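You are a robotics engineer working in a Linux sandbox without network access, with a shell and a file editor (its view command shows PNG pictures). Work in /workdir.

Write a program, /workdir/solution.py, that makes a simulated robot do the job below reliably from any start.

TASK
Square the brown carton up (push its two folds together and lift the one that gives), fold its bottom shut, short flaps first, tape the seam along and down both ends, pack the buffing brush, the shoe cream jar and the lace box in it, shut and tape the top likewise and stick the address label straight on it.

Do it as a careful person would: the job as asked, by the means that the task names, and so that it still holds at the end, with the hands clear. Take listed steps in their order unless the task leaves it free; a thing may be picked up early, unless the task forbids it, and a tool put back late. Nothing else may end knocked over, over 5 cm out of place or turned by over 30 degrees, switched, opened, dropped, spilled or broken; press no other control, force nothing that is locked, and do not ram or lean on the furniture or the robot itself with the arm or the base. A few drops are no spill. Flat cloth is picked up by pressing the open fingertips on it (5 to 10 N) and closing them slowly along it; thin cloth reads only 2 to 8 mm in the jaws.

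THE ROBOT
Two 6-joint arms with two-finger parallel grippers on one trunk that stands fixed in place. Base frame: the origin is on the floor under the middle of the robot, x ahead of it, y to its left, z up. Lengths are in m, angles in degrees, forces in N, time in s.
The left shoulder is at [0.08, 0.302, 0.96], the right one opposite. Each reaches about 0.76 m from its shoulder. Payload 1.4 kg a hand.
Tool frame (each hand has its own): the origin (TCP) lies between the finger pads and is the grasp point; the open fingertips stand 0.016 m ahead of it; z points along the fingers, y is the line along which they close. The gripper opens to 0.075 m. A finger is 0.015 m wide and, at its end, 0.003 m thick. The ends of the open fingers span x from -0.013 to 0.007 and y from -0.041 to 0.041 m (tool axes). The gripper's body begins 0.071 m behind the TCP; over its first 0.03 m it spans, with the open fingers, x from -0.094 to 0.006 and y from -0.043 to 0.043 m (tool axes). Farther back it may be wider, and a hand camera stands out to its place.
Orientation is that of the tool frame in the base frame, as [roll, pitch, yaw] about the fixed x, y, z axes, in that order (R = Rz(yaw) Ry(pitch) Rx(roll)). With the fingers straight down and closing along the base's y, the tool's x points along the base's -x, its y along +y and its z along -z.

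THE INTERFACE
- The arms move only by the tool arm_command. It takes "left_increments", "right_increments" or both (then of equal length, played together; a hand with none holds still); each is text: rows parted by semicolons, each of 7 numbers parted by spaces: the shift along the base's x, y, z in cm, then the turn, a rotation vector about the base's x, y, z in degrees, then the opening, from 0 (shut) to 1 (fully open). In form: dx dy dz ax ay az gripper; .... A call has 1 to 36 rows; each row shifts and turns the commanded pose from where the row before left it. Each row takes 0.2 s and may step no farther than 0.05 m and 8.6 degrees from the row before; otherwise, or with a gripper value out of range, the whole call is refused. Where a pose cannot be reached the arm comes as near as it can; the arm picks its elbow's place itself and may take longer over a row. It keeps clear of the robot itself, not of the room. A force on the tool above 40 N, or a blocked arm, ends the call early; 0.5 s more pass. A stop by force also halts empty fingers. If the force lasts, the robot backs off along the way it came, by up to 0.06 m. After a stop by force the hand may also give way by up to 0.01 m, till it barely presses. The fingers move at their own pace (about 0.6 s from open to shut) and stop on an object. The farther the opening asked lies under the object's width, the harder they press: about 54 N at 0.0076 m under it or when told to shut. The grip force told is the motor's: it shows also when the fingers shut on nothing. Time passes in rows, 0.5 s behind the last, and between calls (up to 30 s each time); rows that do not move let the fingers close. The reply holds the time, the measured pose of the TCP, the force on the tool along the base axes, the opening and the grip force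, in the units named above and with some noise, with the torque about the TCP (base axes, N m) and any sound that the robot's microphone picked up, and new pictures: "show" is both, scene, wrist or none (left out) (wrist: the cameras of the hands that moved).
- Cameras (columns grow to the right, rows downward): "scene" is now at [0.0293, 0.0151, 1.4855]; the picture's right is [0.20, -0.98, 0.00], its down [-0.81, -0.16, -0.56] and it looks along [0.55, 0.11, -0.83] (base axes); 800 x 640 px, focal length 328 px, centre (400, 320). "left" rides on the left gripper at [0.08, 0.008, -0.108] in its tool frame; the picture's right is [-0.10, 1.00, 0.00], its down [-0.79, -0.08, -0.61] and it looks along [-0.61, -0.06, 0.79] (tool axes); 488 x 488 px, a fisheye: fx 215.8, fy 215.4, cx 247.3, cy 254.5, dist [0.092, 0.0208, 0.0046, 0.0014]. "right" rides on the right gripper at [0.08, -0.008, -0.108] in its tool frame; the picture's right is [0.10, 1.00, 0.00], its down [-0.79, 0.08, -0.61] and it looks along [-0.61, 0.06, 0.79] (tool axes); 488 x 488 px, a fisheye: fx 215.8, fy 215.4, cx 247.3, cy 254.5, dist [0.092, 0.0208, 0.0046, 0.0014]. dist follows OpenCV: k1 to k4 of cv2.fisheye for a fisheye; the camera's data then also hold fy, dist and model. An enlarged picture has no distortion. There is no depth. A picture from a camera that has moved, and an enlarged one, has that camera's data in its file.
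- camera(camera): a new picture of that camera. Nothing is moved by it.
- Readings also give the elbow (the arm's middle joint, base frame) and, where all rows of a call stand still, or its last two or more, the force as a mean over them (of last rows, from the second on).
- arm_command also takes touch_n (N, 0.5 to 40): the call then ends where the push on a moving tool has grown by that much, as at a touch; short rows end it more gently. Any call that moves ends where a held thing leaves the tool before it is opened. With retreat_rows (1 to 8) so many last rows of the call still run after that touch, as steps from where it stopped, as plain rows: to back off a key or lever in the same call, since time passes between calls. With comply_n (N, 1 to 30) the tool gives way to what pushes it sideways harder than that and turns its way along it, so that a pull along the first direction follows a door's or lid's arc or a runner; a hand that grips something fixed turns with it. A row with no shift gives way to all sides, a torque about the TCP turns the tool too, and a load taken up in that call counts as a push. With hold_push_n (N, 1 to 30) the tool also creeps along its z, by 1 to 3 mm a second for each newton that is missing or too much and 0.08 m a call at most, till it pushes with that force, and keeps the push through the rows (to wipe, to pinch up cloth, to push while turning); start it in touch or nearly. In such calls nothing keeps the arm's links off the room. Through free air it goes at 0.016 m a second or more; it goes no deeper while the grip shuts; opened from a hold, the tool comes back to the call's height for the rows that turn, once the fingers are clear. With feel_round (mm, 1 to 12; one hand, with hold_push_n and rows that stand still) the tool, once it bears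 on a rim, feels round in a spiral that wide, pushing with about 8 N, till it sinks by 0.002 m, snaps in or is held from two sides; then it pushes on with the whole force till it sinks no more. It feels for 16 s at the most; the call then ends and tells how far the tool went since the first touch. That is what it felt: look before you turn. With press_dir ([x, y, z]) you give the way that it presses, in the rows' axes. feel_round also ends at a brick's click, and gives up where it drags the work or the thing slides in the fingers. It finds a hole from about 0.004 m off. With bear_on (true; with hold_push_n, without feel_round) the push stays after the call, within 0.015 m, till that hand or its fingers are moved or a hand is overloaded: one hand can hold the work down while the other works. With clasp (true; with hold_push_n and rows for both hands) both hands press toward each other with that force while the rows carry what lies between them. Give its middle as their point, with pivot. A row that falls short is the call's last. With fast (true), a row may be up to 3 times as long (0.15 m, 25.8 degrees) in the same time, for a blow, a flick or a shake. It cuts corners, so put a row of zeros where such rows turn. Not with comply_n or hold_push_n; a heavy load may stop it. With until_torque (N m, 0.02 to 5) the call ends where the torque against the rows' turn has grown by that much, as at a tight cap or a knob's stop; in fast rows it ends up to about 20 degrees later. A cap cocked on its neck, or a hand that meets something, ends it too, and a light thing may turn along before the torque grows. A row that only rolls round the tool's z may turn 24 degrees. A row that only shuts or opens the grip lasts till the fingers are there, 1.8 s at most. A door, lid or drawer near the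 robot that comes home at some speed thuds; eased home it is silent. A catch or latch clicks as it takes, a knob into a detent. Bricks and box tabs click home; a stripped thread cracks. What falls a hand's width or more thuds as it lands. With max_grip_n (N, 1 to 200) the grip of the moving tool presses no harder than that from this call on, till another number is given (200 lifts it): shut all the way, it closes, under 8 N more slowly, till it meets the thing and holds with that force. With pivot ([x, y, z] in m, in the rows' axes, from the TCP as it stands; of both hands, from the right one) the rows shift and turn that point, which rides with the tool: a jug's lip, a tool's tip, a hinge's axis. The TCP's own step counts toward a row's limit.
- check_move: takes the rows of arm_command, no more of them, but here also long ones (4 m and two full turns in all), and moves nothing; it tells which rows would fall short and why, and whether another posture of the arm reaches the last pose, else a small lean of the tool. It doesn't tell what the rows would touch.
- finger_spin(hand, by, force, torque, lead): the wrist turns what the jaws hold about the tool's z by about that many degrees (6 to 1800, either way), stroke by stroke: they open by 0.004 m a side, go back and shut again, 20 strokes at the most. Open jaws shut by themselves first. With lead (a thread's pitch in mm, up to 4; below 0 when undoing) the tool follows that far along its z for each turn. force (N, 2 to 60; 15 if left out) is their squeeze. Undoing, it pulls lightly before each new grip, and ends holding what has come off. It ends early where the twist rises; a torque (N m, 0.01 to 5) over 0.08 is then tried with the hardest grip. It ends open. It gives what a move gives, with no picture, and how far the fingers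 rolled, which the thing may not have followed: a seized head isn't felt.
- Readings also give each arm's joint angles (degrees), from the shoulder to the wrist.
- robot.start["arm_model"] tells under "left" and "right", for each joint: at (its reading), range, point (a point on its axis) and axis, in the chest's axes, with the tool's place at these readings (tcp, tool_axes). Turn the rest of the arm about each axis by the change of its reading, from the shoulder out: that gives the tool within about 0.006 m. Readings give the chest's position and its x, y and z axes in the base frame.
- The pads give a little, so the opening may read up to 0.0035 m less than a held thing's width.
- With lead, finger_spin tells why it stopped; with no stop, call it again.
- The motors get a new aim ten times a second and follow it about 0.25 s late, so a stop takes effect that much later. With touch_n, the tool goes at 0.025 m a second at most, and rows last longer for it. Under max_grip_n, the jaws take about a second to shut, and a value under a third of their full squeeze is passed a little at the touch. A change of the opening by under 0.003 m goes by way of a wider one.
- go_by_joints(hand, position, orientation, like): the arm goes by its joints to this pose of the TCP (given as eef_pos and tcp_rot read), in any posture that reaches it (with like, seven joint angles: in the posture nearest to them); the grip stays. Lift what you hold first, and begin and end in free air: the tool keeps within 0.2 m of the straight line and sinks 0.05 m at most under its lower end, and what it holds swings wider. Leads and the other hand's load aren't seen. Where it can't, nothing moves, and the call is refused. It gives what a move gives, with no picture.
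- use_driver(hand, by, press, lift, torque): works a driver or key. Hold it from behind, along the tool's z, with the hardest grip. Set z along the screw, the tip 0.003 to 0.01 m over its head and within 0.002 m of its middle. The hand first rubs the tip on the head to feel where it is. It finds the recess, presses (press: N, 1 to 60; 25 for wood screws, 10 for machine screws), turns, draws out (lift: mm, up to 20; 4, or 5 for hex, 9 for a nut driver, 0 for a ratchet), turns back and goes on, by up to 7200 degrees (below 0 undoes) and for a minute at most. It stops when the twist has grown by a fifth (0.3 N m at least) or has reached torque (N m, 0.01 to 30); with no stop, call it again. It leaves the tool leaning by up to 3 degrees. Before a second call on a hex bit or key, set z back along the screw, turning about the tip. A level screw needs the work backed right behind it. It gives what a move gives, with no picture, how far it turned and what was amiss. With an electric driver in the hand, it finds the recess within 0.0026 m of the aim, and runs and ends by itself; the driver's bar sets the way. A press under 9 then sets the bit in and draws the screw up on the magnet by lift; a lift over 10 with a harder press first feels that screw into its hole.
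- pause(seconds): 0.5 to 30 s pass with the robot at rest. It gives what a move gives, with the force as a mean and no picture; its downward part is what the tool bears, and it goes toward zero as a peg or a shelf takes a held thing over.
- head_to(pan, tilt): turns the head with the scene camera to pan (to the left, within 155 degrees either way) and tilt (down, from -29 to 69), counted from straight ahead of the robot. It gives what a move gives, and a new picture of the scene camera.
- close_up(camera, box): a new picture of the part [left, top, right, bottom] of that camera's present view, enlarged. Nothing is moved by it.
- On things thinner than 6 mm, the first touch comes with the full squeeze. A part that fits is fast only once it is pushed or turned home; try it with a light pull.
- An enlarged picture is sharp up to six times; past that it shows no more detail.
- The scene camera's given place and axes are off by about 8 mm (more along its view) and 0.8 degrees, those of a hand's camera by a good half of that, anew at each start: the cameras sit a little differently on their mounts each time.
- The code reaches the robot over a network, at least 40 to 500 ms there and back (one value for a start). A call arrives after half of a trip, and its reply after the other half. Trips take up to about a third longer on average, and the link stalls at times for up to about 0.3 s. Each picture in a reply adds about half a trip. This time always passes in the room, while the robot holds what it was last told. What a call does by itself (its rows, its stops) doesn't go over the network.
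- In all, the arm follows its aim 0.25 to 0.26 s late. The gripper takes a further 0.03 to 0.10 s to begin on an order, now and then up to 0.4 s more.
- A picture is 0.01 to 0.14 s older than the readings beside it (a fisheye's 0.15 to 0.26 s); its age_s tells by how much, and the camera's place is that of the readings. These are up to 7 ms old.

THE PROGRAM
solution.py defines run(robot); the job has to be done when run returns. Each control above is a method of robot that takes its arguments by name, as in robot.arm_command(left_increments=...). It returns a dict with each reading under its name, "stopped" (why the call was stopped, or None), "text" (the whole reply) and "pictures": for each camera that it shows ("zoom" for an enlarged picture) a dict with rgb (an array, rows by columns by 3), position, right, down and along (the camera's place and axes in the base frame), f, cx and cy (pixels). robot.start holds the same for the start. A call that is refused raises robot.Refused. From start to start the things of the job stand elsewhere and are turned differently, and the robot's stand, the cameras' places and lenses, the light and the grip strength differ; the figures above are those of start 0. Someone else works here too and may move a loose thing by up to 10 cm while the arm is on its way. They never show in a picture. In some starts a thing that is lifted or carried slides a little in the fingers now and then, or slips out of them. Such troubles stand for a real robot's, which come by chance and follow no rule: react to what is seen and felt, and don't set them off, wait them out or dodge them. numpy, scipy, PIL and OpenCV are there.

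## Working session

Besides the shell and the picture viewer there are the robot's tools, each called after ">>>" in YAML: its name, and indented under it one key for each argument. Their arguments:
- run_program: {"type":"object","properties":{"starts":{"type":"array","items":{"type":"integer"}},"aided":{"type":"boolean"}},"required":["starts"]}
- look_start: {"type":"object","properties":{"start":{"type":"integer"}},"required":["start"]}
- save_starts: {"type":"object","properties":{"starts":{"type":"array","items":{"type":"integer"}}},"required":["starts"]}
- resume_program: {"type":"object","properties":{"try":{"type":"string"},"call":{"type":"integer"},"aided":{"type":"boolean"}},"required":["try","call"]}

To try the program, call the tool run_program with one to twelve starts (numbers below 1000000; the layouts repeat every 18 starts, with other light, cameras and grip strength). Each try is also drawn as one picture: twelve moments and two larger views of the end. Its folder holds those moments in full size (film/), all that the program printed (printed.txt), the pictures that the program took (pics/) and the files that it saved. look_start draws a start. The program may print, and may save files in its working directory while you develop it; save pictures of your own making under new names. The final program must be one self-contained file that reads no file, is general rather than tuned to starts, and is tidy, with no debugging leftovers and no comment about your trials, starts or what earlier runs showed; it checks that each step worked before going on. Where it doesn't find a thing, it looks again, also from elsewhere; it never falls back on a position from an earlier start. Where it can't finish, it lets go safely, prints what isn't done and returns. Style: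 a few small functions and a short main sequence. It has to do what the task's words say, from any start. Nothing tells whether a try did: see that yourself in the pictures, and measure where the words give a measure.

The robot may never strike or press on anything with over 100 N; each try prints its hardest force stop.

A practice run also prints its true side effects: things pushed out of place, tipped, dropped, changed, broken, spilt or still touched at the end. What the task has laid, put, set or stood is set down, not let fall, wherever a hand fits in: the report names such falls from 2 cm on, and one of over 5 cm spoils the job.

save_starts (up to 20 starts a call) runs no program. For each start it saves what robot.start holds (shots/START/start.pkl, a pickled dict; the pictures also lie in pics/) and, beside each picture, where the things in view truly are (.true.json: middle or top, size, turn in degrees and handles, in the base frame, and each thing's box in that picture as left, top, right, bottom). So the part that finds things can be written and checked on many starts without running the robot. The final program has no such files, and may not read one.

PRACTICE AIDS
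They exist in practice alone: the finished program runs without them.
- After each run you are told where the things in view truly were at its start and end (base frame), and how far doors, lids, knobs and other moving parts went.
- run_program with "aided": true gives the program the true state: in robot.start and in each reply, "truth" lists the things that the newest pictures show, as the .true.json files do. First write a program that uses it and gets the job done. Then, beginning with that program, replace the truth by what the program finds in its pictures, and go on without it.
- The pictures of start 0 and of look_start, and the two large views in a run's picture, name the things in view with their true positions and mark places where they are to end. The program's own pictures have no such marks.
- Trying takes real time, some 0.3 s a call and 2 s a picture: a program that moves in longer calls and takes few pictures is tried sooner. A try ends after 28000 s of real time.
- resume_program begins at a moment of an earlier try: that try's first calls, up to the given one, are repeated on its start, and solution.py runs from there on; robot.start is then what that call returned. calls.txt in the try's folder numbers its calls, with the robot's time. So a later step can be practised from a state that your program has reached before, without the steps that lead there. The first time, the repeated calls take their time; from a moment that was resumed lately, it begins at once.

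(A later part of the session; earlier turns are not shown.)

```bash
cd /workdir; cat src/60_tape.py src/70_main.py; cat dev/hook.py
```

```text
# ---------------------------------------------------------------- taping

ROLLER, ROLLER_RADIUS = vec(0.1415, -0.0505, 0.032), 0.012
WALL, TOP = HALF_LENGTH + ROLLER_RADIUS, 0.004 + ROLLER_RADIUS      # where the roller's axis runs
ROLL = disc(0.054, 0.008, 0.056, 0.037, 0.0095)
ROLL_FACE = ROLL[1::2]
TAPE_ON_GUN = [ROLL[ROLL[:, 0] > 0.02], ROLL_FACE, disc(0.0125, 0.008, 0.056, *ROLLER[:2]),
               np.array([(x, y, z) for x, y in ((0.072, 0.0495), (0.1335, -0.0595), ROLLER[:2])
                         for z in (0.008, 0.056)])]
GUN_LIFTED = to(vec(0.42, -0.4, 0.91), rot(Z, -140) @ TAPING.R, at=TCP)


class Taper:
    """Steers the roller of the held gun along the seam, from the carton's right end to its left.

    The roller's place is told by how far along the seam and how far up it is, and the gun's slope.
    """

    def __init__(self, job):
        self.job, self.bot, self.arm = job, job.bot, job.bot.right
        self.hold = TAPING.R            # the tool's axes in the gun's
        self.steer, self.ray, self.place, self.rips = FREE, None, (-0.2, 0.03, 88), 0

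    def pose(self, along, up, slope, push=FREE):
        lid, nose = self.job.carton, -vec(0, cos(slope), sin(slope))
        return to(lid.at(0, along, up), lid.axes @ frame(-X, nose) @ self.hold, push=push)

    def fly(self, *way, speed=0.04):
        """Takes the roller through the air."""
        self.steer, self.place = FREE, way[-1]
        self.bot.go(right=[self.pose(*place) for place in way], speed=speed)
        self.bot.settle('right')

    def correct(self, shift):
        """Takes the roller to be so far from where it was thought to be."""
        self.arm.use(self.arm.at + self.arm.true_R.T @ shift)

    def see_gun(self):
        """Corrects the roller's place and the gun's tilt in the fingers by a picture."""
        roller, axes = self.arm.now(), self.arm.true_R @ self.hold.T
        sight = self.job.sight(roller - 0.06 * axes[:, 0], 0.13)
        self.ray = unit(roller - sight.view.position)
        across = frame(self.ray, Z)[:, :2]
        orange = (sight.masks['tape'] + sight.masks['carton']) / 2 - 0.45
        evidence = orange - 0.5 * sight.masks['table']

        def placed(parts, x):
            return [roller + across @ x[:2] + (part - ROLLER) @ (axes @ rot(Y, x[2])).T
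                    for part in parts]

        def score(x):
            return (sight.covered(evidence, placed(TAPE_ON_GUN, x))[0] - 5 * x[2] ** 2
                    - 2 * sight.covered(orange, placed([ROLL_FACE], x))[0])

        x = max((climb(score, (*shift, 0), (0.005, 0.005, 2))
                 for shift in product((-0.01, 0.01), repeat=2)), key=score)
        require(sight.share('carton', placed(TAPE_ON_GUN, x)) > 0.5, 'the tape gun is not seen')
        self.correct(across @ x[:2])
        self.hold = rot(Y, -x[2]) @ self.hold

    def roll(self, place, normal, press=0, tries=1):
        """Goes to a place on the seam and presses against the face with that outward normal."""
        axes, self.place = self.job.carton.axes, place
        normal, sideways = axes @ normal, axes[:, 0]
        onwards = np.cross(normal, sideways)
        for _ in range(tries):
            self.bot.go(right=self.pose(*place, self.steer - normal * press), speed=0.04)
            self.rips += self.bot.heard('rip')
            lag = self.arm.lag() - normal * (normal @ self.arm.lag())
            wanted = self.steer + 0.5 * self.arm.stiffness() @ lag
            self.steer = (onwards * np.clip(wanted @ onwards, -0.5, 1.5)
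                          + sideways * np.clip(wanted @ sideways, -1.5, 1.5))
            if norm(lag) < 0.005:
                break
        check_hold(self.job, 'right')
        require(norm(self.arm.lag()) < 0.03, 'the roller has left its way')

    def touch(self, place, normal, way=None):
        """Sets the roller lightly on a face, and corrects its place, along the way, by that."""
        outwards = self.job.carton.axes @ normal
        way = outwards if way is None else way / (way @ outwards)
        self.roll(place, normal)
        self.roll(place, normal, 1.8)
        self.correct(way * np.clip(outwards @ self.arm.lag(), -0.01, 0.01))
        self.roll(place, normal, 1.8)
        self.roll(place, normal, 3.2, tries=2)

    def run(self, end, normal, press):
        """Rolls on to a place in short steps."""
        start, end = vec(*self.place), vec(*end)
        for t in np.linspace(0, 1, int(norm((end - start)[:2]) / 0.011) + 2):
            self.roll(mix(start, end, t), normal, press, tries=2)


def lay_tape(job, taper):
    """Rolls the tape up the right end, along the seam and down the left end."""
    bot, lid = job.bot, job.carton
    holding_R, spot = lid.axes @ aim(-133, 26), lid.at(0.055, 0.02, 0.004)
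    taper.fly((-0.175, -0.03, 88), speed=0.1)
    taper.see_gun()
    taper.fly((-0.145, -0.05, 88))
    taper.touch((-WALL, -0.05, 88), -Y, taper.ray)
    taper.run((-WALL, -0.009, 88), -Y, 4.5)
    require(taper.rips, 'the tape does not stick')
    taper.fly((-WALL - 0.002, 0.004, 88), (-0.122, 0.022, 88), (-0.099, 0.023, 88))
    taper.touch((-0.099, TOP, 88), Z)
    taper.run((-0.04, TOP, 88), Z, 6)
    bot.go(to(push=FREE), speed=0.05)
    bot.go([to(bot.left.p + lid.axes @ vec(0, 0.03, 0.02)),
            to(spot + Z * 0.02 - holding_R[:, 2] * 0.06, holding_R, 0, at=TIP)], spin=60)
    taper.run((-0.01, TOP, 82), Z, 6)
    taper.run((0.075, TOP, 40), Z, 6)
    bot.go([to(spot + Z * 0.012), to(spot), to(push=-Z * 9)], speed=0.06)
    taper.touch((0.075, TOP, 36), Z)
    taper.run((0.102, TOP, 36), Z, 5.5)
    taper.fly((0.106, TOP, 36), (0.12, 0.02, 36), (0.133, 0.004, 36), (0.132, -0.008, 36))
    bot.go(to(push=lid.axes[:, 1] * 2 - Z * 9))
    taper.touch((WALL, -0.008, 36), Y)
    taper.run((WALL, -0.055, 36), Y, 4.5)
    taper.fly((WALL, -0.05, 36))


def cut_tape(job, taper):
    """Takes the left hand away and draws the gun off the carton, which cuts the tape."""
    bot, left = job.bot, job.bot.left
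    along, up, slope = taper.place
    taper.fly(taper.place)
    bot.go([to(push=FREE, at=TIP), to(left.now() + Z * 0.03 - left.R[:, 2] * 0.08),
            to(vec(0.42, 0.25, 0.97), aim(-40, 60))], spin=60)
    if along > 0.11:
        taper.fly((WALL + 0.002, up, 60), (0.14, -0.04, 60), (0.16, -0.02, 60), (0.17, 0, 60),
                  (0.17, 0.06, 62))
    else:
        taper.fly((along - 0.005, 0.08, max(slope, 60)))
    bot.go(right=[taper.pose(min(along, 0), 0.08, 80), taper.pose(-0.2, 0.08, 88)])


def tape(job):
    """Tapes the seam that the left hand holds shut, and down both ends."""
    bot, taper = job.bot, Taper(job)
    job.see_carton()
    pick(job, GUN, [TAPING])
    bot.right.load = 4, bot.right.load[1]
    upright = to(job.carton.at(-0.05, -0.23, 0.19), taper.pose(*taper.place)['R'])
    bot.go(right=[GUN_LIFTED, upright], spin=40)
    bot.right.use(TAPING.R.T @ (ROLLER - TAPING.p))
    try:
        taper.fly(taper.place, speed=0.2)
        job.see_carton()
        lay_tape(job, taper)
    finally:
        cut_tape(job, taper)
        bot.travel(right=GUN_LIFTED)
        put(job, 'right', job.gun_stand)
    bot.travel(READY, READY)
    job.see_carton()


def seal(job):
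    shut_long_flaps(job)
    tape(job)


# ---------------------------------------------------------------- the label

def take_label(job):
    """Pinches the end of the label that stands out of the feeder, and peels it off."""
    bot, label = job.bot, job.find(LABEL)

    def way(slant):
        R = label.axes @ aim(*slant, -90)
        return [to(label.at(x, 0, 0.075 + z), R, grip, at=TIP) for x, z, grip in (
            (-0.094, 0.05, 0.4), (-0.074, 0, 0.4), (-0.044, 0, 0.4), (-0.042, 0.012, 0),
            (-0.029, 0.06, 0), (-0.014, 0.1, 0), (-0.084, 0.13, 0))]

    slant = max(product((0, -10, 10, -20), (38, 42, 46, 50)),
                key=lambda slant: min(job.ease('left', way(slant), but=LABEL), 6))
    over, before, at_end, shut, *off = way(slant)
    bot.travel(over)
    bot.go(before)
    bot.settle('left', tries=2)
    bot.go(at_end, speed=0.05)
    bot.settle('left')
    bot.go(shut, speed=0.02)
    bot.pause(0.6)
    bot.go(off, speed=0.05)
    return slant


def stick_label(job):
    """Lays the label lengthwise on the near half of the top and presses it on."""
    bot = job.bot
    job.see_carton()
    (turn, dip), lid = take_label(job), job.carton

    def laying(along, up, grip=0):
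        return to(lid.at(-0.039, along, up), lid.axes @ aim(turn - 90, dip, -90), grip, at=TIP)

    def pressing(along, up, press=0):
        return to(lid.at(-0.039, along, 0.004 + up), lid.axes @ aim(35, 50), 0, -Z * press, at=TIP)

    def press(along, stay=False):
        bot.go(right=[pressing(along, 0.025), pressing(along, 0), pressing(along, 0, 6)], speed=0.06)
        if not stay:
            bot.go(right=[pressing(along, 0), pressing(along, 0.025)], speed=0.06)

    bot.go([to(vec(0.4, 0.12, 0.98), laying(0, 0)['R']), laying(0.044, 0.12)], pressing(-0.12, 0.08))
    bot.settle(tries=2)
    bot.go(laying(0.044, 0.016), speed=0.05)
    bot.settle('left')
    press(-0.04)
    press(-0.005, stay=True)
    bot.go([laying(0.044, 0.016, 0.15), laying(0.074, 0.017, 0.15), laying(0.094, 0.08, 0.15)], speed=0.04)
    bot.go(to(vec(0.4, 0.2, 0.98)), [pressing(-0.005, 0), pressing(-0.005, 0.025)])
    press(0.04)
    bot.go(right=pressing(-0.12, 0.08))
    bot.travel(READY, READY)


# ---------------------------------------------------------------- the whole job

def park_gun(job):
    move_gun(job, job.gun_stand)


def straighten(job):
    slide(job, job.turning_spot)


def put_gun_back(job):
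    home = job.homes[GUN]
    slide(job, job.turning_spot._replace(y=max(job.turning_spot.y, home.y + 0.24)))
    move_gun(job, home)


def shutting(end):
    """The steps that fold and tape one end of the carton."""
    return [*((f'fold the {hand} short flap of the {end}', step, hand)
              for step in (crease_short_flap, set_short_flap) for hand in SIDE),
            (f'fold the long flaps of the {end}', bring_to_taping),
            (f'tape the {end}', seal)]


STEPS = [('look over the table', survey),
         ('make room on the right', make_room, JAR),
         ('lay the tape gun ready', park_gun),
         *(('make room on the left', make_room, thing) for thing in (BRUSH, LACES)),
         ('square the carton up', square_up),
         ('stand it bottom up', tip_over, 1),
         *shutting('bottom'),
         ('turn it straight', straighten),
         ('lay it on its side', tip_over, 2),
         ('stand it upright', tip_over, 3),
         *((f'pack the {thing.name}', pack, thing) for thing in (BRUSH, JAR, LACES)),
         *shutting('top'),
         ('stick the label on', stick_label),
         ('put the tape gun back', put_gun_back)]


def back_off(job, hand):
    """Takes the push off a hand, frees it of what it pinches or has lost, and draws it back."""
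    bot, arm = job.bot, job.bot.arms[hand]
    arm.use(TCP)
    arm.rest()
    if hand in job.held and arm.gap < job.held[hand][1].width / 2:
        thing, arm.load = job.held.pop(hand)[0], None
        job.places[thing] = Place(*arm.p[:2], job.places[thing].yaw)
    bot.move(hand, to(grip=0 if hand in job.held else max(arm.grip, 0.4)))
    bot.move(hand, to(np.minimum(arm.p - arm.R[:, 2] * 0.04 + Z * 0.02, 1)), speed=0.08)
    if hand not in job.held:
        arm.reset()


def set_back(job, hand):
    if hand in job.held:
        thing, grasp = job.held[hand]
        job.bot.travel(**{hand: holding(grasp, job.places[thing], HOVER)})
        put(job, hand, job.places[thing])


def retire(job, hand):
    job.bot.travel(**{hand: READY})
    job.bot.arms[hand].reset()


def let_go(job):
    """Brings the hands clear and empty from wherever a step has broken off."""
    for move, hand in product((back_off, set_back, retire), ('right', 'left')):
        with suppress(Failed, job.bot.robot.Refused):
            move(job, hand)


def carry_out(job, step, *details):
    """Tries a step up to three times. Tells whether it worked."""
    for _ in range(3):
        try:
            step(job, *details)
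            return True
        except (Failed, job.bot.robot.Refused) as failure:
            print(f'Trouble: {failure}.')
            let_go(job)
    return False


def run(robot):
    job = Job(robot)
    for number, (_, *step) in enumerate(STEPS):
        if not carry_out(job, *step):
            print('Not done:', '; '.join(dict.fromkeys(name for name, *_ in STEPS[number:])))
            return
    print('The carton is packed, taped and labelled.')

# ---- practice only
import pickle,time,traceback,base64,zlib,copy
np.set_printoptions(precision=4,suppress=True,linewidth=200)
TRUTH={}; FRESH={}; NOW=dict(t=0,calls=0); _log=open('log.txt','w'); T0=time.time(); RESUME=None; STOP=None
def log(*a): print('[%d t%.0f]'%(NOW['calls'],NOW['t']),*a,file=_log,flush=True)
class Spy:
    def __init__(s,robot): s._r=robot; s.start=robot.start; s.Refused=robot.Refused; s.note(robot.start)
    def note(s,r):
        if r.get('truth'):
            FRESH.clear()
            for t in r['truth']: FRESH[t['name'].replace('brown carton ','')]=t
            TRUTH.update(FRESH)
    def __getattr__(s,name):
        def call(**kw):
            r=getattr(s._r,name)(**kw); NOW['calls']+=1; NOW['t']=r.get('t',NOW['t']); s.note(r)
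            extra=[l for l in r['text'].split('\n') if not l.startswith(('t:','left_','right_','chest','head pan','left joints','right joints','stops so far','heard: rip'))]
            if extra and name in('arm_command','pause'): log('  >>',str(extra)[:260])
            return r
        return call
def mm(v): return ' '.join('%.0f'%(x*1e3) for x in v)
def pl(p): return 'None' if p is None else '(%.0f %.0f %.0f)'%(p[0]*1e3,p[1]*1e3,p[2])
def rep(bot,tag=''): log(tag,' | '.join('%s %s lag %s'%(h[0],mm(a.now()),mm(a.lag())) for h,a in bot.arms.items()))
def true_of(thing):
    t=FRESH.get({'tape gun':'red tape gun'}.get(thing.name,thing.name))
    return '' if not t else 'true %s z%.0f tilt %s'%(pl((*t['centre'][:2],t['yaw'])),t['centre'][2]*1e3,t['tilt'])
def true_carton():
    c=FRESH.get('brown carton'); s=''
    if c:
        yaw=wrap(c['yaw']+90,180); p=vec(*c['centre']); up=c['tilt'] in range(80,100)
        if up: p=p+rot(Z,yaw)@X*0.0765*(1 if p[2]>0.83 else -1)
        s='true %s z%.0f tilt %s '%(pl((*p[:2],yaw)),p[2]*1e3,c['tilt'])
    return s+' '.join('%s:%.0f'%(''.join(w[0] for w in k.replace('back','K').replace(' flap','').split()),t['now']) for k,t in sorted(FRESH.items()) if 'now' in t and (abs(t['now'])>2 or k=='back wall'))
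def after(owner,name,f):
    old=owner[name] if isinstance(owner,dict) else getattr(owner,name)
    def new(*a,**k):
        r=old(*a,**k); f(r,*a,**k); return r
    owner.__setitem__(name,new) if isinstance(owner,dict) else setattr(owner,name,new)
G=globals()
def _located(r,s,thing,around=None):
    log('  locate',thing.name,'wrist' if s.view.fisheye else '',pl(r),r and '%.2f %.2f'%tuple(s.share(c,[r.placed(p) for p in thing.parts]) for c in(thing.colour,'table')),true_of(thing))
after(Sight,'locate',_located)
after(Job,'see_carton',lambda r,j,*a,**k: log('  carton',pl(j.carton),r[1].round(),'%.2f %.3f'%tuple(r[0].share(c,j.carton_parts((*j.carton[:3],*r[1]))) for c in('carton','table')),'spill %.2f'%r[0].spill('carton',j.carton_parts((*j.carton[:3],*r[1]))),true_carton()))
after(Taper,'roll',lambda r,t,q,n,press=0,**k: log('    roll %.0f %.0f e%.0f N%.1f at'%(q[0]*1e3,q[1]*1e3,q[2],press),mm(t.job.carton.own(t.arm.now())),'steer',(t.steer@t.job.carton.axes).round(1),'rips',t.rips,'RIP'*t.bot.heard('rip')))
def _gun(r,t,*a,**k):
    lid=t.job.carton
    g=None if a else FRESH.get('red tape gun'); s=''
    if g:
        c=TRUTH['brown carton']; yaw=wrap(c['yaw']+90,180); p=vec(*c['centre']); p=p+rot(Z,yaw)@X*0.0765*(1 if p[2]>0.83 else -1); tl=Place(p[0],p[1],yaw,lid.z)
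        Gm=t.arm.true_R@t.hold.T; hd=vec(*g['handles'][0])-g['centre']; w=np.cross(unit(Gm@vec(-0.097,-0.018,0)),unit(hd)); s='true '+mm(tl.own(g['centre']+from_rotvec(np.degrees(w))@Gm@(ROLLER-Z*0.029)))+' tilt %s'%(np.degrees(w)@Gm).round(1)
    log('  gun' if not a else '  touched',mm(TAPING.R@t.arm.at+TAPING.p-ROLLER),'pitch %.1f'%turn_between(t.hold,TAPING.R)[1],'now',mm(lid.own(t.arm.now())),s)
after(Taper,'see_gun',_gun); after(Taper,'touch',_gun)
after(G,'pick',lambda r,j,thing,*a: log('  picked',thing.name,'gap',j.bot.arms[r.hand].gap))
after(G,'put',lambda r,j,h,p: log('  put',pl(p)))
after(G,'take_label',lambda r,j: log('  label dip',r,j.bot.left.gap))
import sys
def _caller():
    f=sys._getframe(2)
    while f.f_code.co_name in('go','move','together','travel','settle','new','send','_sent'): f=f.f_back
    return '%s:%d'%(f.f_code.co_name,f.f_lineno)
def _off(a):
    d=norm(a.told[0]-a.reading[0]); return ' off %.0f/%.0f'%(d*1e3,norm(turn_between(a.told[1],a.reading[1]))) if d>0.07 else ''
def peek(b,tag):
    if TRUTH: b.robot.camera(camera='scene'); log('  peek',tag,true_carton(),' '.join(true_of(t) for t in (BRUSH,JAR,LACES,LABEL) if tag=='pack'))
def _together(r,b,pose,*steps,**k):
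    if len(steps)==10: peek(b,'turned')
after(Bot,'together',_together)
after(G,'crack',lambda r,b,a: peek(b,'crack'))
after(G,'pack',lambda r,j,t: peek(j.bot,'pack'))
def _sent(r,b,rows,**k): log('      .',_caller(),' | '.join('%s %s lag %s g%.0f%s'%(h[0],mm(b.arms[h].now()),mm(b.arms[h].lag()),b.arms[h].gap*1e3,_off(b.arms[h])) for h in rows))
after(Bot,'send',_sent)
_cmd=Arm.command
def _command(a):
    r=_cmd(a); q=joints_for(a.hand,*r[:2]); over=q is not None and min(*(q-LIMITS[:,0]),*(LIMITS[:,1]-q))<0.31
    if over and not getattr(a,'over',0): log('  !! limit',a.hand,q.round(),mm(a.p))
    a.over=over; return r
Arm.command=_command
def dump(job,i):
    b=job.bot; keep=b.robot,b.reply,b.overview; b.robot=None; b.reply={k:v for k,v in b.reply.items() if k!='pictures'}
    ov=b.overview and ({**b.overview.picture,'rgb':None},b.overview.size)
    st=dict(i=i,calls=NOW['calls'],job={k:v for k,v in vars(job).items() if k not in('bot','places','held','homes')},places={t.name:p for t,p in job.places.items()},homes={t.name:p for t,p in job.homes.items()},arms={h:vars(a) for h,a in b.arms.items()},mounts=b.mounts,ov=ov,reply=b.reply)
    def plain(x): return ('P',*x) if isinstance(x,Place) else {k:plain(v) for k,v in x.items()} if isinstance(x,dict) else x
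    pickle.dump(plain(st),open('state%02d.pkl'%i,'wb')); b.robot,b.reply,b.overview=keep
def restore(robot,blob):
    def rich(x): return Place(*x[1:]) if isinstance(x,tuple) and len(x)==5 and isinstance(x[0],str) else {k:rich(v) for k,v in x.items()} if isinstance(x,dict) else x
    st=min((rich(pickle.loads(zlib.decompress(base64.b64decode(b)))) for b in blob),key=lambda st:abs(st['reply']['t']-robot.start['t'])+norm(vec(*st['reply']['left_eef_pos'])-robot.start['left_eef_pos'])*100); NOW['calls']=st['calls']; job=Job(robot); b=job.bot; vars(job).update(st['job'])
    job.places.update({t:st['places'][t.name] for t in(FLAT,GUN,JAR,BRUSH,LACES,LABEL) if t.name in st['places']})
    job.homes={t:st['homes'][t.name] for t in(GUN,JAR,BRUSH,LACES) if t.name in st.get('homes',{})}
    for h,a in b.arms.items(): vars(a).update(st['arms'][h])
    b.mounts=st['mounts']; b.overview=View({**st['ov'][0],'rgb':np.zeros((*st['ov'][1][::-1],3),np.uint8)}); return job,st['i']
_Finit=Failed.__init__
def _failed(e,*a):
    _Finit(e,*a); log('FAILED',str(a)[:150],[(f.name,f.lineno) for f in traceback.extract_stack()[-7:-1] if f.name not in('require','new','take','send')])
Failed.__init__=_failed
_letgo=let_go
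def let_go(job):
    rep(job.bot); job.bot.robot.camera(camera='scene'); log(true_carton()); _letgo(job)
def run(robot):
    robot=Spy(robot); job,first=restore(robot,RESUME) if RESUME else (Job(robot),0)
    for i,(name,*step) in list(enumerate(STEPS))[first:STOP]:
        if i: dump(job,i)
        log('==',i,name,'real %.0f'%(time.time()-T0))
        try: ok=carry_out(job,*step)
        except Exception: log('CRASH',traceback.format_exc()[-700:]); ok=False
        if not ok: print('GAVE UP',i,name); log('GAVE UP'); return
    if job.carton: job.sight(job.carton.at(),0.2)
    log('DONE',true_carton(),true_of(LABEL),'real %.0f'%(time.time()-T0)); print('DONE')
```

```bash
cd /workdir; ls runs | tail -20; cat dev/sum.sh dev/res.sh dev/build.sh; grep -v '^\S* \S* *\. \|roll ' runs/076_start12/log.txt | cut -c1-220 | tail -70
```

```text
074_start14
074_start3
074_start6
074_start7
075_start0
075_start1
075_start10
075_start13
075_start14
075_start3
075_start6
075_start7
076_start0
076_start1
076_start10
076_start12
076_start13
076_start14
076_start5
076_start7
#!/bin/bash
# sum.sh RUNPREFIX: failures and last step of each start
cd /workdir; for d in runs/$1_*; do echo "--- $d: $(grep '==' $d/log.txt | tail -1)"; awk '/==/{s=$4} /FAILED|CRASH|DONE|GAVE/{print "s" s, $0}' $d/log.txt | cut -c1-${2:-230} | head -${3:-8}; done
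#!/bin/bash
# res.sh "RUN:STEP RUN:STEP" [STOP] [extra]: build a solution that resumes before that step; prints the calls
cd /workdir; python3 - "$@" <<'P'
import sys,pickle,zlib,base64
B=[]
for a in sys.argv[1].split():
    r,i=a.split(':'); b=open('runs/%s/state%02d.pkl'%(r,int(i)),'rb').read(); print(r,'call',pickle.loads(b)['calls']); B.append(base64.b64encode(zlib.compress(b)))
open('/tmp/res.py','w').write('RESUME=%r\nSTOP=%s\n'%(B,sys.argv[2] if len(sys.argv)>2 else None))
P
dev/build.sh dev/hook.py /tmp/res.py $3
#!/bin/bash
# build.sh [extra files]: src/*.py plus extras
cd /workdir; cat src/*.py "$@" > solution.py; python3 -m py_compile solution.py && python3 -m pyflakes solution.py 2>/dev/null | grep -v redefinition; true
[171 t275] true (387 60 0) z742 tilt 0 
[182 t295]   locate buffing brush wrist (414 328 -80) 0.84 0.00 true (414 327 101) z757 tilt 0
[187 t303]   picked buffing brush gap 0.0417
[193 t312]   put (415 390 -110)
[193 t312] == 4 make room on the left real 353
[193 t312] == 5 square the carton up real 353
[195 t315]   locate flat carton  (387 -14 0) 0.96 0.01 
[203 t330]   locate flat carton  (363 -72 0) 0.96 0.01 
[216 t348]   peek crack true (364 13 1) z743 tilt 0 Kw:140 lw:40 rw:40 
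[226 t372]   carton (358 -41 2) [-8.] 0.96 0.014 spill 0.01 true (357 -32 2) z742 tilt 0 Kw:99 lw:81 rw:81
[226 t372] == 6 stand it bottom up real 412
[227 t372]   carton (358 -41 2) [-8.] 0.96 0.014 spill 0.01 true (357 -32 2) z742 tilt 0 Kw:99 lw:81 rw:81
[233 t388]   peek turned true (362 -43 1) z878 tilt 87 Kw:95 lw:85 rw:85 
[238 t397]   carton (415 -42 4) [-20.] 0.90 0.043 spill 0.10 true (360 -40 2) z866 tilt 90 Kw:94 lw:86 rw:86
[239 t397]   carton (364 -40 1) [ 0. -0. -1.  2.] 0.94 0.025 spill 0.02 true (360 -40 2) z866 tilt 90 Kw:94 lw:86 rw:86
[239 t397] == 7 fold the left short flap of the bottom real 442
[240 t397]   carton (364 -40 0) [ 0. -1. -2.  2.] 0.94 0.024 spill 0.03 true (360 -40 2) z866 tilt 90 Kw:94 lw:86 rw:86
[244 t412] == 8 fold the right short flap of the bottom real 455
[245 t412]   carton (362 -31 -1) [ 0. -3.  1. 60.] 0.93 0.027 spill 0.03 true (360 -29 2) z866 tilt 90 Kw:94 lb:47 lw:86 rw:86
[249 t421] == 9 fold the left short flap of the bottom real 465
[250 t421]   carton (364 -30 0) [ 0. -4. 60. 60.] 0.94 0.020 spill 0.02 true (361 -30 1) z866 tilt 90 Kw:92 lb:47 lw:88 rb:49 rw:88
[258 t461] == 10 fold the right short flap of the bottom real 515
[259 t461]   carton (370 -30 3) [ 1. -4. 60. 85.] 0.95 0.019 spill 0.01 true (369 -30 3) z866 tilt 90 Kw:93 lb:88 lw:87 rb:49 rw:87
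[267 t500] == 11 fold the long flaps of the bottom real 564
[268 t500]   carton (365 -30 2) [ 0. -4. 85. 85.] 0.95 0.019 spill 0.04 true (363 -29 2) z866 tilt 90 Kw:93 lb:88 lw:87 rb:94 rw:87
[278 t519]   carton (449 -112 45) [19. -0. 85. 85.] 0.71 0.017 spill 0.00 true (444 -108 43) z866 tilt 90 Kw:93 fb:18 lb:88 lw:87 rb:91 rw:87
[278 t519] == 12 tape the bottom real 586
[279 t519]   carton (448 -112 45) [19. -0. 85. 85.] 0.71 0.018 spill 0.00 true (444 -108 43) z866 tilt 90 Kw:93 fb:18 lb:88 lw:87 rb:91 rw:87
[290 t539]   carton (450 -116 48) [90. 18. 85. 85.] 0.82 0.012 spill 0.02 true (444 -113 46) z866 tilt 90 Kb:18 Kw:93 fb:90 lb:90 lw:87 rb:91 rw:87
[296 t552]   carton (449 -115 46) [90. 90. 90. 90.] 0.74 0.016 spill 0.00 true (443 -114 46) z866 tilt 90 Kb:90 Kw:93 fb:90 ft:2 lb:90 lw:87 rb:91 rw:87
[301 t560]   locate tape gun wrist (486 -488 -105) 0.96 0.00 true (485 -487 -105) z769 tilt 0
[305 t567]   picked tape gun gap 0.0218
[309 t574]   carton (449 -116 47) [90. 90. 90. 90.] 0.74 0.016 spill 0.00 true (443 -115 46) z866 tilt 90 Kb:90 Kw:92 fb:90 lb:90 lw:88 rb:91 rw:88
[312 t577]   gun -2 2 -2 pitch 1.0 now 1 -175 -30 true -1 -177 -29 tilt [ 0.2 -1.   0.9]
[318 t584]   touched -4 0 -1 pitch 1.0 now 1 -128 -48 
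[329 t597]   touched -5 0 -1 pitch 1.0 now 0 -101 16 
[356 t632]   touched -5 0 -1 pitch 1.0 now 2 78 17 
[367 t644]   touched -0 4 -1 pitch 1.0 now -1 128 -9 
[380 t666]   >> ['heard: snap']
[387 t680]   put (495 -480 -105)
[389 t684]   carton (454 -121 48) [90. 90. 90. 90.] 0.97 0.015 spill 0.03 true (447 -119 47) z866 tilt 90 Kb:90 fb:90 lb:90 lw:88 rb:91 rw:88
[389 t684] == 13 turn it straight real 839
[390 t684]   carton (454 -121 48) [90. 90. 90. 90.] 0.97 0.015 spill 0.03 true (447 -119 47) z866 tilt 90 Kb:90 fb:90 lb:90 lw:88 rb:91 rw:88
[395 t700]   >> ["right hand out of reach, approached as far as the arm can: row 7 (row 7: the arm would meet the robot's body; short by 0.013 m and 0.0 degrees)"]
[395 t700] FAILED ('a pose was out of reach',) [('together', 340), ('go', 327)]
[395 t700]  l 295 114 921 lag 0 0 0 | r 280 -194 910 lag 0 0 0
[396 t700] true (361 -46 2) z866 tilt 90 Kb:90 Kw:92 fb:90 lb:90 lw:88 rb:91 rw:88
[398 t703]   >> ["right hand out of reach, approached as far as the arm can: row 1 (row 1: the arm would meet the robot's body; short by 0.017 m and 1.0 degrees)"]
[398 t703] FAILED ('a pose was out of reach',) [('back_off', 1777), ('move', 336), ('go', 327)]
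[403 t712]   carton (363 -47 1) [90. 90. 90. 90.] 0.97 0.008 spill 0.00 true (361 -46 2) z866 tilt 90 Kb:90 Kw:92 fb:90 lb:90 lw:88 rb:91 rw:88
[410 t725]   carton (362 -46 -0) [90. 90. 90. 90.] 0.97 0.008 spill 0.00 true (360 -46 0) z866 tilt 90 Kb:90 Kw:92 fb:90 lb:90 lw:88 rb:91 rw:88
[410 t725] == 14 lay it on its side real 880
[411 t725]   carton (362 -46 -0) [90. 90. 90. 90.] 0.97 0.008 spill 0.00 true (360 -46 0) z866 tilt 90 Kb:90 Kw:92 fb:90 lb:90 lw:88 rb:91 rw:88
[417 t741]   peek turned true (359 -50 -2) z904 tilt 176 Kb:90 Kw:92 fb:90 lb:90 lw:88 rb:90 rw:88 
[418 t743]   >> ['the left forearm leant on something, up to 10 N', 'stopped in row 4 (left hand): the arm was blocked (forearm on something outside); the commanded pose is now the measured one']
[418 t743] FAILED ('stopped in row 4 (left hand): the arm was blocked (forearm on something outside); the commanded pose is now the measured one',) [('together', 340), ('go', 327)]
[418 t743]  l 364 75 838 lag 0 0 0 | r 358 -163 832 lag 0 0 0
[419 t743] true (359 -46 -1) z900 tilt 178 Kb:90 Kw:92 fb:90 lb:90 lw:88 rb:90 rw:88
[426 t757]   carton (317 -46 -2) [90. 90. 90. 90.] 0.93 0.040 spill 0.00 true (359 -46 -1) z895 tilt 180 Kb:90 fb:90 lw:88 rw:88
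[429 t765]   !! limit left [ 18.  34. 167. -88.  48. 104.] 311 68 867
[432 t772]   peek turned true (316 -45 -3) z792 tilt 88 Kb:90 Kw:92 fb:90 lb:90 lt:11 lw:88 rb:90 rt:14 rw:88 
[437 t781] FAILED ('the carton does not look as it should',) [('run', 1922), ('carry_out', 1805), ('tip_over', 1330), ('see_tipped', 1303), ('see_carton', 888)]
[439 t781] FAILED ('the carton does not look as it should',) [('run', 1922), ('carry_out', 1805), ('tip_over', 1330), ('see_tipped', 1303), ('see_carton', 888)]
[439 t781] FAILED ('the carton does not look as it should',) [('<module>', 74), ('run', 1922), ('carry_out', 1805), ('tip_over', 1330), ('see_tipped', 1305)]
[439 t781]  l 323 331 947 lag -11 1 10 | r 327 -326 947 lag -13 0 10
[440 t781] true (315 -42 -4) z792 tilt 90 Kw:92 lt:7 lw:88 rb:90 rt:7 rw:88
[448 t792] FAILED ('the carton does not look as it should',) [('<module>', 74), ('run', 1922), ('carry_out', 1805), ('tip_over', 1313), ('see_carton', 888)]
[448 t792]  l 310 333 975 lag 0 0 0 | r 311 -325 975 lag 0 -0 -0
[449 t792] true (315 -42 -4) z792 tilt 90 Kw:92 lt:7 lw:88 rb:90 rt:7 rw:88
[455 t799] GAVE UP
```

```bash
cd /workdir; cut -c1-200 runs/076_start1/log.txt | grep -v 'calibrate' | tail -60
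```

```text
[1 t1] == 0 look over the table real 1
[99 t143]   locate flat carton  (422 -68 25) 0.96 0.01 
[100 t143]   locate flat carton  (424 -69 25) 0.96 0.00 
[101 t143]   locate flat carton  (424 -69 25) 0.97 0.01 
[101 t143]   locate tape gun  (438 -332 1) 0.92 0.00 
[102 t143]   locate tape gun  (438 -333 0) 0.99 0.00 
[102 t143]   locate shoe cream jar  (501 -470 1) 0.90 0.00 true (507 -470 24) z760 tilt 0
[103 t143]   locate shoe cream jar  (500 -471 -4) 0.99 0.00 true (507 -470 24) z760 tilt 0
[103 t143]   locate buffing brush  (361 180 0) 0.98 0.00 true (368 178 0) z757 tilt 0
[104 t143]   locate buffing brush  (360 180 0) 0.99 0.00 true (368 178 0) z757 tilt 0
[104 t143]   locate lace box  (332 305 35) 0.99 0.00 true (339 300 -146) z752 tilt 0
[105 t143]   locate lace box  (331 305 35) 0.98 0.00 true (339 300 -146) z752 tilt 0
[105 t143]   locate address label  (496 294 16) 1.00 0.00 true (502 290 -75) z815 tilt 0
[106 t143]   locate address label  (496 294 16) 0.98 0.00 true (502 290 -75) z815 tilt 0
[107 t158]       . survey:922 l 297 330 973 lag -3 0 0 g75 | r 292 -335 975 lag 4 1 1 g75
[107 t158] == 1 make room on the right real 212
[108 t161]       . hover:978 r 501 -470 860 lag -0 -1 -1 g75
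[109 t162]       . hover:979 r 501 -471 825 lag -1 -0 -1 g75
[110 t162]       . look_down:966 r 497 -469 822 lag 3 -2 2 g75
[112 t164]   locate shoe cream jar wrist (569 -528 3) 0.92 0.01 true (576 -525 23) z761 tilt 0
[113 t165]       . hover:986 r 499 -471 854 lag 1 1 5 g75
[114 t172]       . hover:978 r 568 -528 861 lag 0 -0 -2 g75
[115 t173]       . hover:979 r 567 -529 824 lag 1 0 -0 g75
[117 t174]   locate shoe cream jar wrist (572 -526 -3) 1.00 0.00 true (576 -525 23) z761 tilt 0
[117 t174] FAILED ('the right arm cannot reach so far',) [('move', 336), ('go', 326), ('_command', 1893), ('command', 273), ('solve', 264)]
[117 t174] FAILED ('the right arm cannot reach so far',) [('move', 336), ('go', 326), ('_command', 1893), ('command', 273), ('solve', 264)]
[117 t174]  l 296 329 973 lag -3 1 1 | r 567 -529 824 lag 5 2 -15
[118 t174] true (401 -1 24) z742 tilt 0 Kw:178
[119 t175]       . back_off:1776 r 566 -526 819 lag 2 -2 5 g75
[119 t175] FAILED ('the right arm cannot reach so far',) [('move', 336), ('go', 326), ('_command', 1893), ('command', 273), ('solve', 264)]
[120 t176]       . back_off:1776 l 297 329 973 lag -0 -0 0 g75
[121 t176]       . back_off:1777 l 297 331 1000 lag -0 -1 0 g75
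[122 t181]       . retire:1790 r 295 -334 974 lag 0 1 1 g75
[123 t182]       . retire:1790 l 296 329 974 lag -2 2 0 g75
[123 t182] FAILED ('the shoe cream jar is out of reach',) [('make_room', 1114), ('shift', 1050), ('pick', 1009), ('hover', 977)]
[123 t182]  l 296 329 974 lag 0 0 0 | r 295 -334 974 lag 0 -0 -0
[124 t182] true (401 -1 24) z742 tilt 0 Kw:178
[125 t184]       . back_off:1776 r 295 -334 974 lag 0 -0 0 g75
[126 t185]       . back_off:1777 r 295 -334 999 lag 0 -0 1 g75
[127 t185]       . back_off:1776 l 296 329 974 lag 0 0 -0 g75
[128 t186]       . back_off:1777 l 294 328 998 lag 2 0 2 g75
[129 t187]       . retire:1790 r 295 -333 976 lag -0 -0 -1 g75
[130 t188]       . retire:1790 l 296 331 976 lag -2 -1 -2 g75
[130 t188] FAILED ('the shoe cream jar is out of reach',) [('make_room', 1114), ('shift', 1050), ('pick', 1009), ('hover', 977)]
[130 t188]  l 296 331 976 lag 0 0 0 | r 295 -333 976 lag 0 -0 0
[131 t188] true (401 -1 24) z742 tilt 0 Kw:178
[132 t190]       . back_off:1776 r 295 -333 976 lag -0 0 0 g75
[133 t191]       . back_off:1777 r 296 -332 998 lag -0 -0 2 g75
[134 t191]       . back_off:1776 l 295 331 976 lag 0 0 0 g75
[135 t192]       . back_off:1777 l 294 332 998 lag 1 -1 2 g75
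[136 t193]       . retire:1790 r 295 -333 977 lag 0 -1 -2 g75
[137 t194]       . retire:1790 l 294 330 977 lag -1 -0 -4 g75
[137 t194] GAVE UP
```

```bash
cd /workdir; awk -F'[][ ]' '$2>=410 && $2<=420' runs/076_start12/log.txt | cut -c1-200; ls runs/076_start12 runs/076_start12/film; ls runs/076_start12/pics | tail -22; grep -n -B6 -A3 'force' runs/076_start12/log.txt | cut -c1-220 | head -60
```

```text
[410 t725]   carton (362 -46 -0) [90. 90. 90. 90.] 0.97 0.008 spill 0.00 true (360 -46 0) z866 tilt 90 Kb:90 Kw:92 fb:90 lb:90 lw:88 rb:91 rw:88
[410 t725] == 14 lay it on its side real 880
[411 t725]   carton (362 -46 -0) [90. 90. 90. 90.] 0.97 0.008 spill 0.00 true (360 -46 0) z866 tilt 90 Kb:90 Kw:92 fb:90 lb:90 lw:88 rb:91 rw:88
[412 t732]       . tip_over:1320 l 351 117 904 lag 2 -0 3 g67 | r 346 -207 905 lag 4 -3 2 g68
[413 t733]       . tip_over:1321 l 350 92 866 lag 2 -0 1 g67 | r 348 -184 868 lag 2 -1 -1 g68
[414 t734]       . tip_over:1322 l 351 92 865 lag 2 0 2 g67 | r 347 -183 866 lag 3 -2 1 g68
[415 t737]       . tip_over:1323 l 359 72 866 lag -6 -4 1 g67 | r 355 -165 866 lag -5 5 1 g68
[416 t741]       . tip_over:1326 l 365 70 846 lag -5 -2 0 g67 | r 357 -164 833 lag 3 5 14 g68
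[417 t741]   peek turned true (359 -50 -2) z904 tilt 176 Kb:90 Kw:92 fb:90 lb:90 lw:88 rb:90 rw:88 
[418 t743]   >> ['the left forearm leant on something, up to 10 N', 'stopped in row 4 (left hand): the arm was blocked (forearm on something outside); the commanded pose is now the measured one']
[418 t743] FAILED ('stopped in row 4 (left hand): the arm was blocked (forearm on something outside); the commanded pose is now the measured one',) [('together', 340), ('go', 327)]
[418 t743]  l 364 75 838 lag 0 0 0 | r 358 -163 832 lag 0 0 0
[419 t743] true (359 -46 -1) z900 tilt 178 Kb:90 Kw:92 fb:90 lb:90 lw:88 rb:90 rw:88
[420 t744]       . back_off:1776 r 364 -174 844 lag -1 -1 -1 g68
runs/076_start12:
calls.txt
film
film.png
log.txt
pics
printed.txt
solution.py
state01.pkl
state02.pkl
state03.pkl
state04.pkl
state05.pkl
state06.pkl
state07.pkl
state08.pkl
state09.pkl
state10.pkl
state11.pkl
state12.pkl
state13.pkl
state14.pkl

runs/076_start12/film:
00_0s.png
01_39s.png
02_74s.png
03_115s.png
04_164s.png
05_235s.png
06_349s.png
07_495s.png
08_646s.png
09_741s.png
10_772s.png
11_799s.png
466_scene.json
466_scene.png
473_zoom.json
473_zoom.png
479_scene.json
479_scene.png
483_zoom.json
483_zoom.png
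484_zoom.json
484_zoom.png
485_zoom.json
485_zoom.png
486_zoom.json
486_zoom.png
487_scene.json
487_scene.png
494_zoom.json
494_zoom.png
495_zoom.json
495_zoom.png
496_scene.json
496_scene.png
96-[150 t254]       . hover:986 l 398 228 853 lag 0 -1 3 g68
97-[151 t255]       . hover:978 l 417 304 851 lag 2 -3 5 g68
98-[152 t256]       . hover:979 l 420 303 830 lag -1 -3 -9 g68
99-[153 t257]       . look_down:966 l 421 303 830 lag -1 -2 -9 g68
100-[155 t258]   locate buffing brush wrist (414 331 -80) 0.90 0.00 true (414 327 101) z757 tilt 0
101-[156 t260]       . take:994 l 419 303 821 lag 0 -2 -60 g67 off 76/9
102:[157 t261]   >> ['stopped in row 1 (left hand): the force on the tool passed its limit at 51 N (the readings are from after the stop); the commanded pose is now the measured one']
103:[157 t261] FAILED ('stopped in row 1 (left hand): the force on the tool passed its limit at 51 N (the readings are from after the stop); the commanded pose is now the m [('pick', 1011), ('settle', 379)]
104-[158 t262]       . pick:1017 l 415 309 830 lag -2 2 1 g68
105-[159 t264]       . pick:1018 l 422 294 844 lag -2 7 12 g68
106-[160 t265]       . hover:978 l 422 294 844 lag -3 7 12 g68
107-[161 t266]       . hover:979 l 426 294 830 lag -7 7 -9 g68
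108-[162 t267]       . look_down:966 l 426 295 829 lag -6 6 -8 g68
109-[164 t268]   locate buffing brush wrist (413 332 -80) 0.88 0.00 true (414 327 101) z757 tilt 0
110-[165 t270]       . take:994 l 426 298 820 lag -8 4 -59 g67 off 73/8
111:[166 t271]   >> ['stopped in row 1 (left hand): the force on the tool passed its limit at 47 N (the readings are from after the stop); the commanded pose is now the measured one']
112:[166 t271] FAILED ('stopped in row 1 (left hand): the force on the tool passed its limit at 47 N (the readings are from after the stop); the commanded pose is now the m [('pick', 1011), ('settle', 379)]
113-[167 t272]       . pick:1017 l 425 303 829 lag -1 1 0 g68
114-[168 t273]       . pick:1018 l 420 297 844 lag -2 6 12 g68
115-[169 t274]       . hover:978 l 420 297 844 lag -2 6 12 g68
116:[170 t275]   >> ['stopped in row 1 (left hand): the force on the tool passed its limit at 40 N (the readings are from after the stop); the commanded pose is now the measured one']
117:[170 t275] FAILED ('stopped in row 1 (left hand): the force on the tool passed its limit at 40 N (the readings are from after the stop); the commanded pose is now the m [('hover', 979), ('move', 336), ('go', 327)]
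118-[170 t275]  l 424 297 832 lag 0 0 0 | r 312 -325 968 lag 0 0 0
119-[171 t275] true (387 60 0) z742 tilt 0 
120-[172 t276]       . back_off:1776 r 312 -325 968 lag 0 0 0 g48
```

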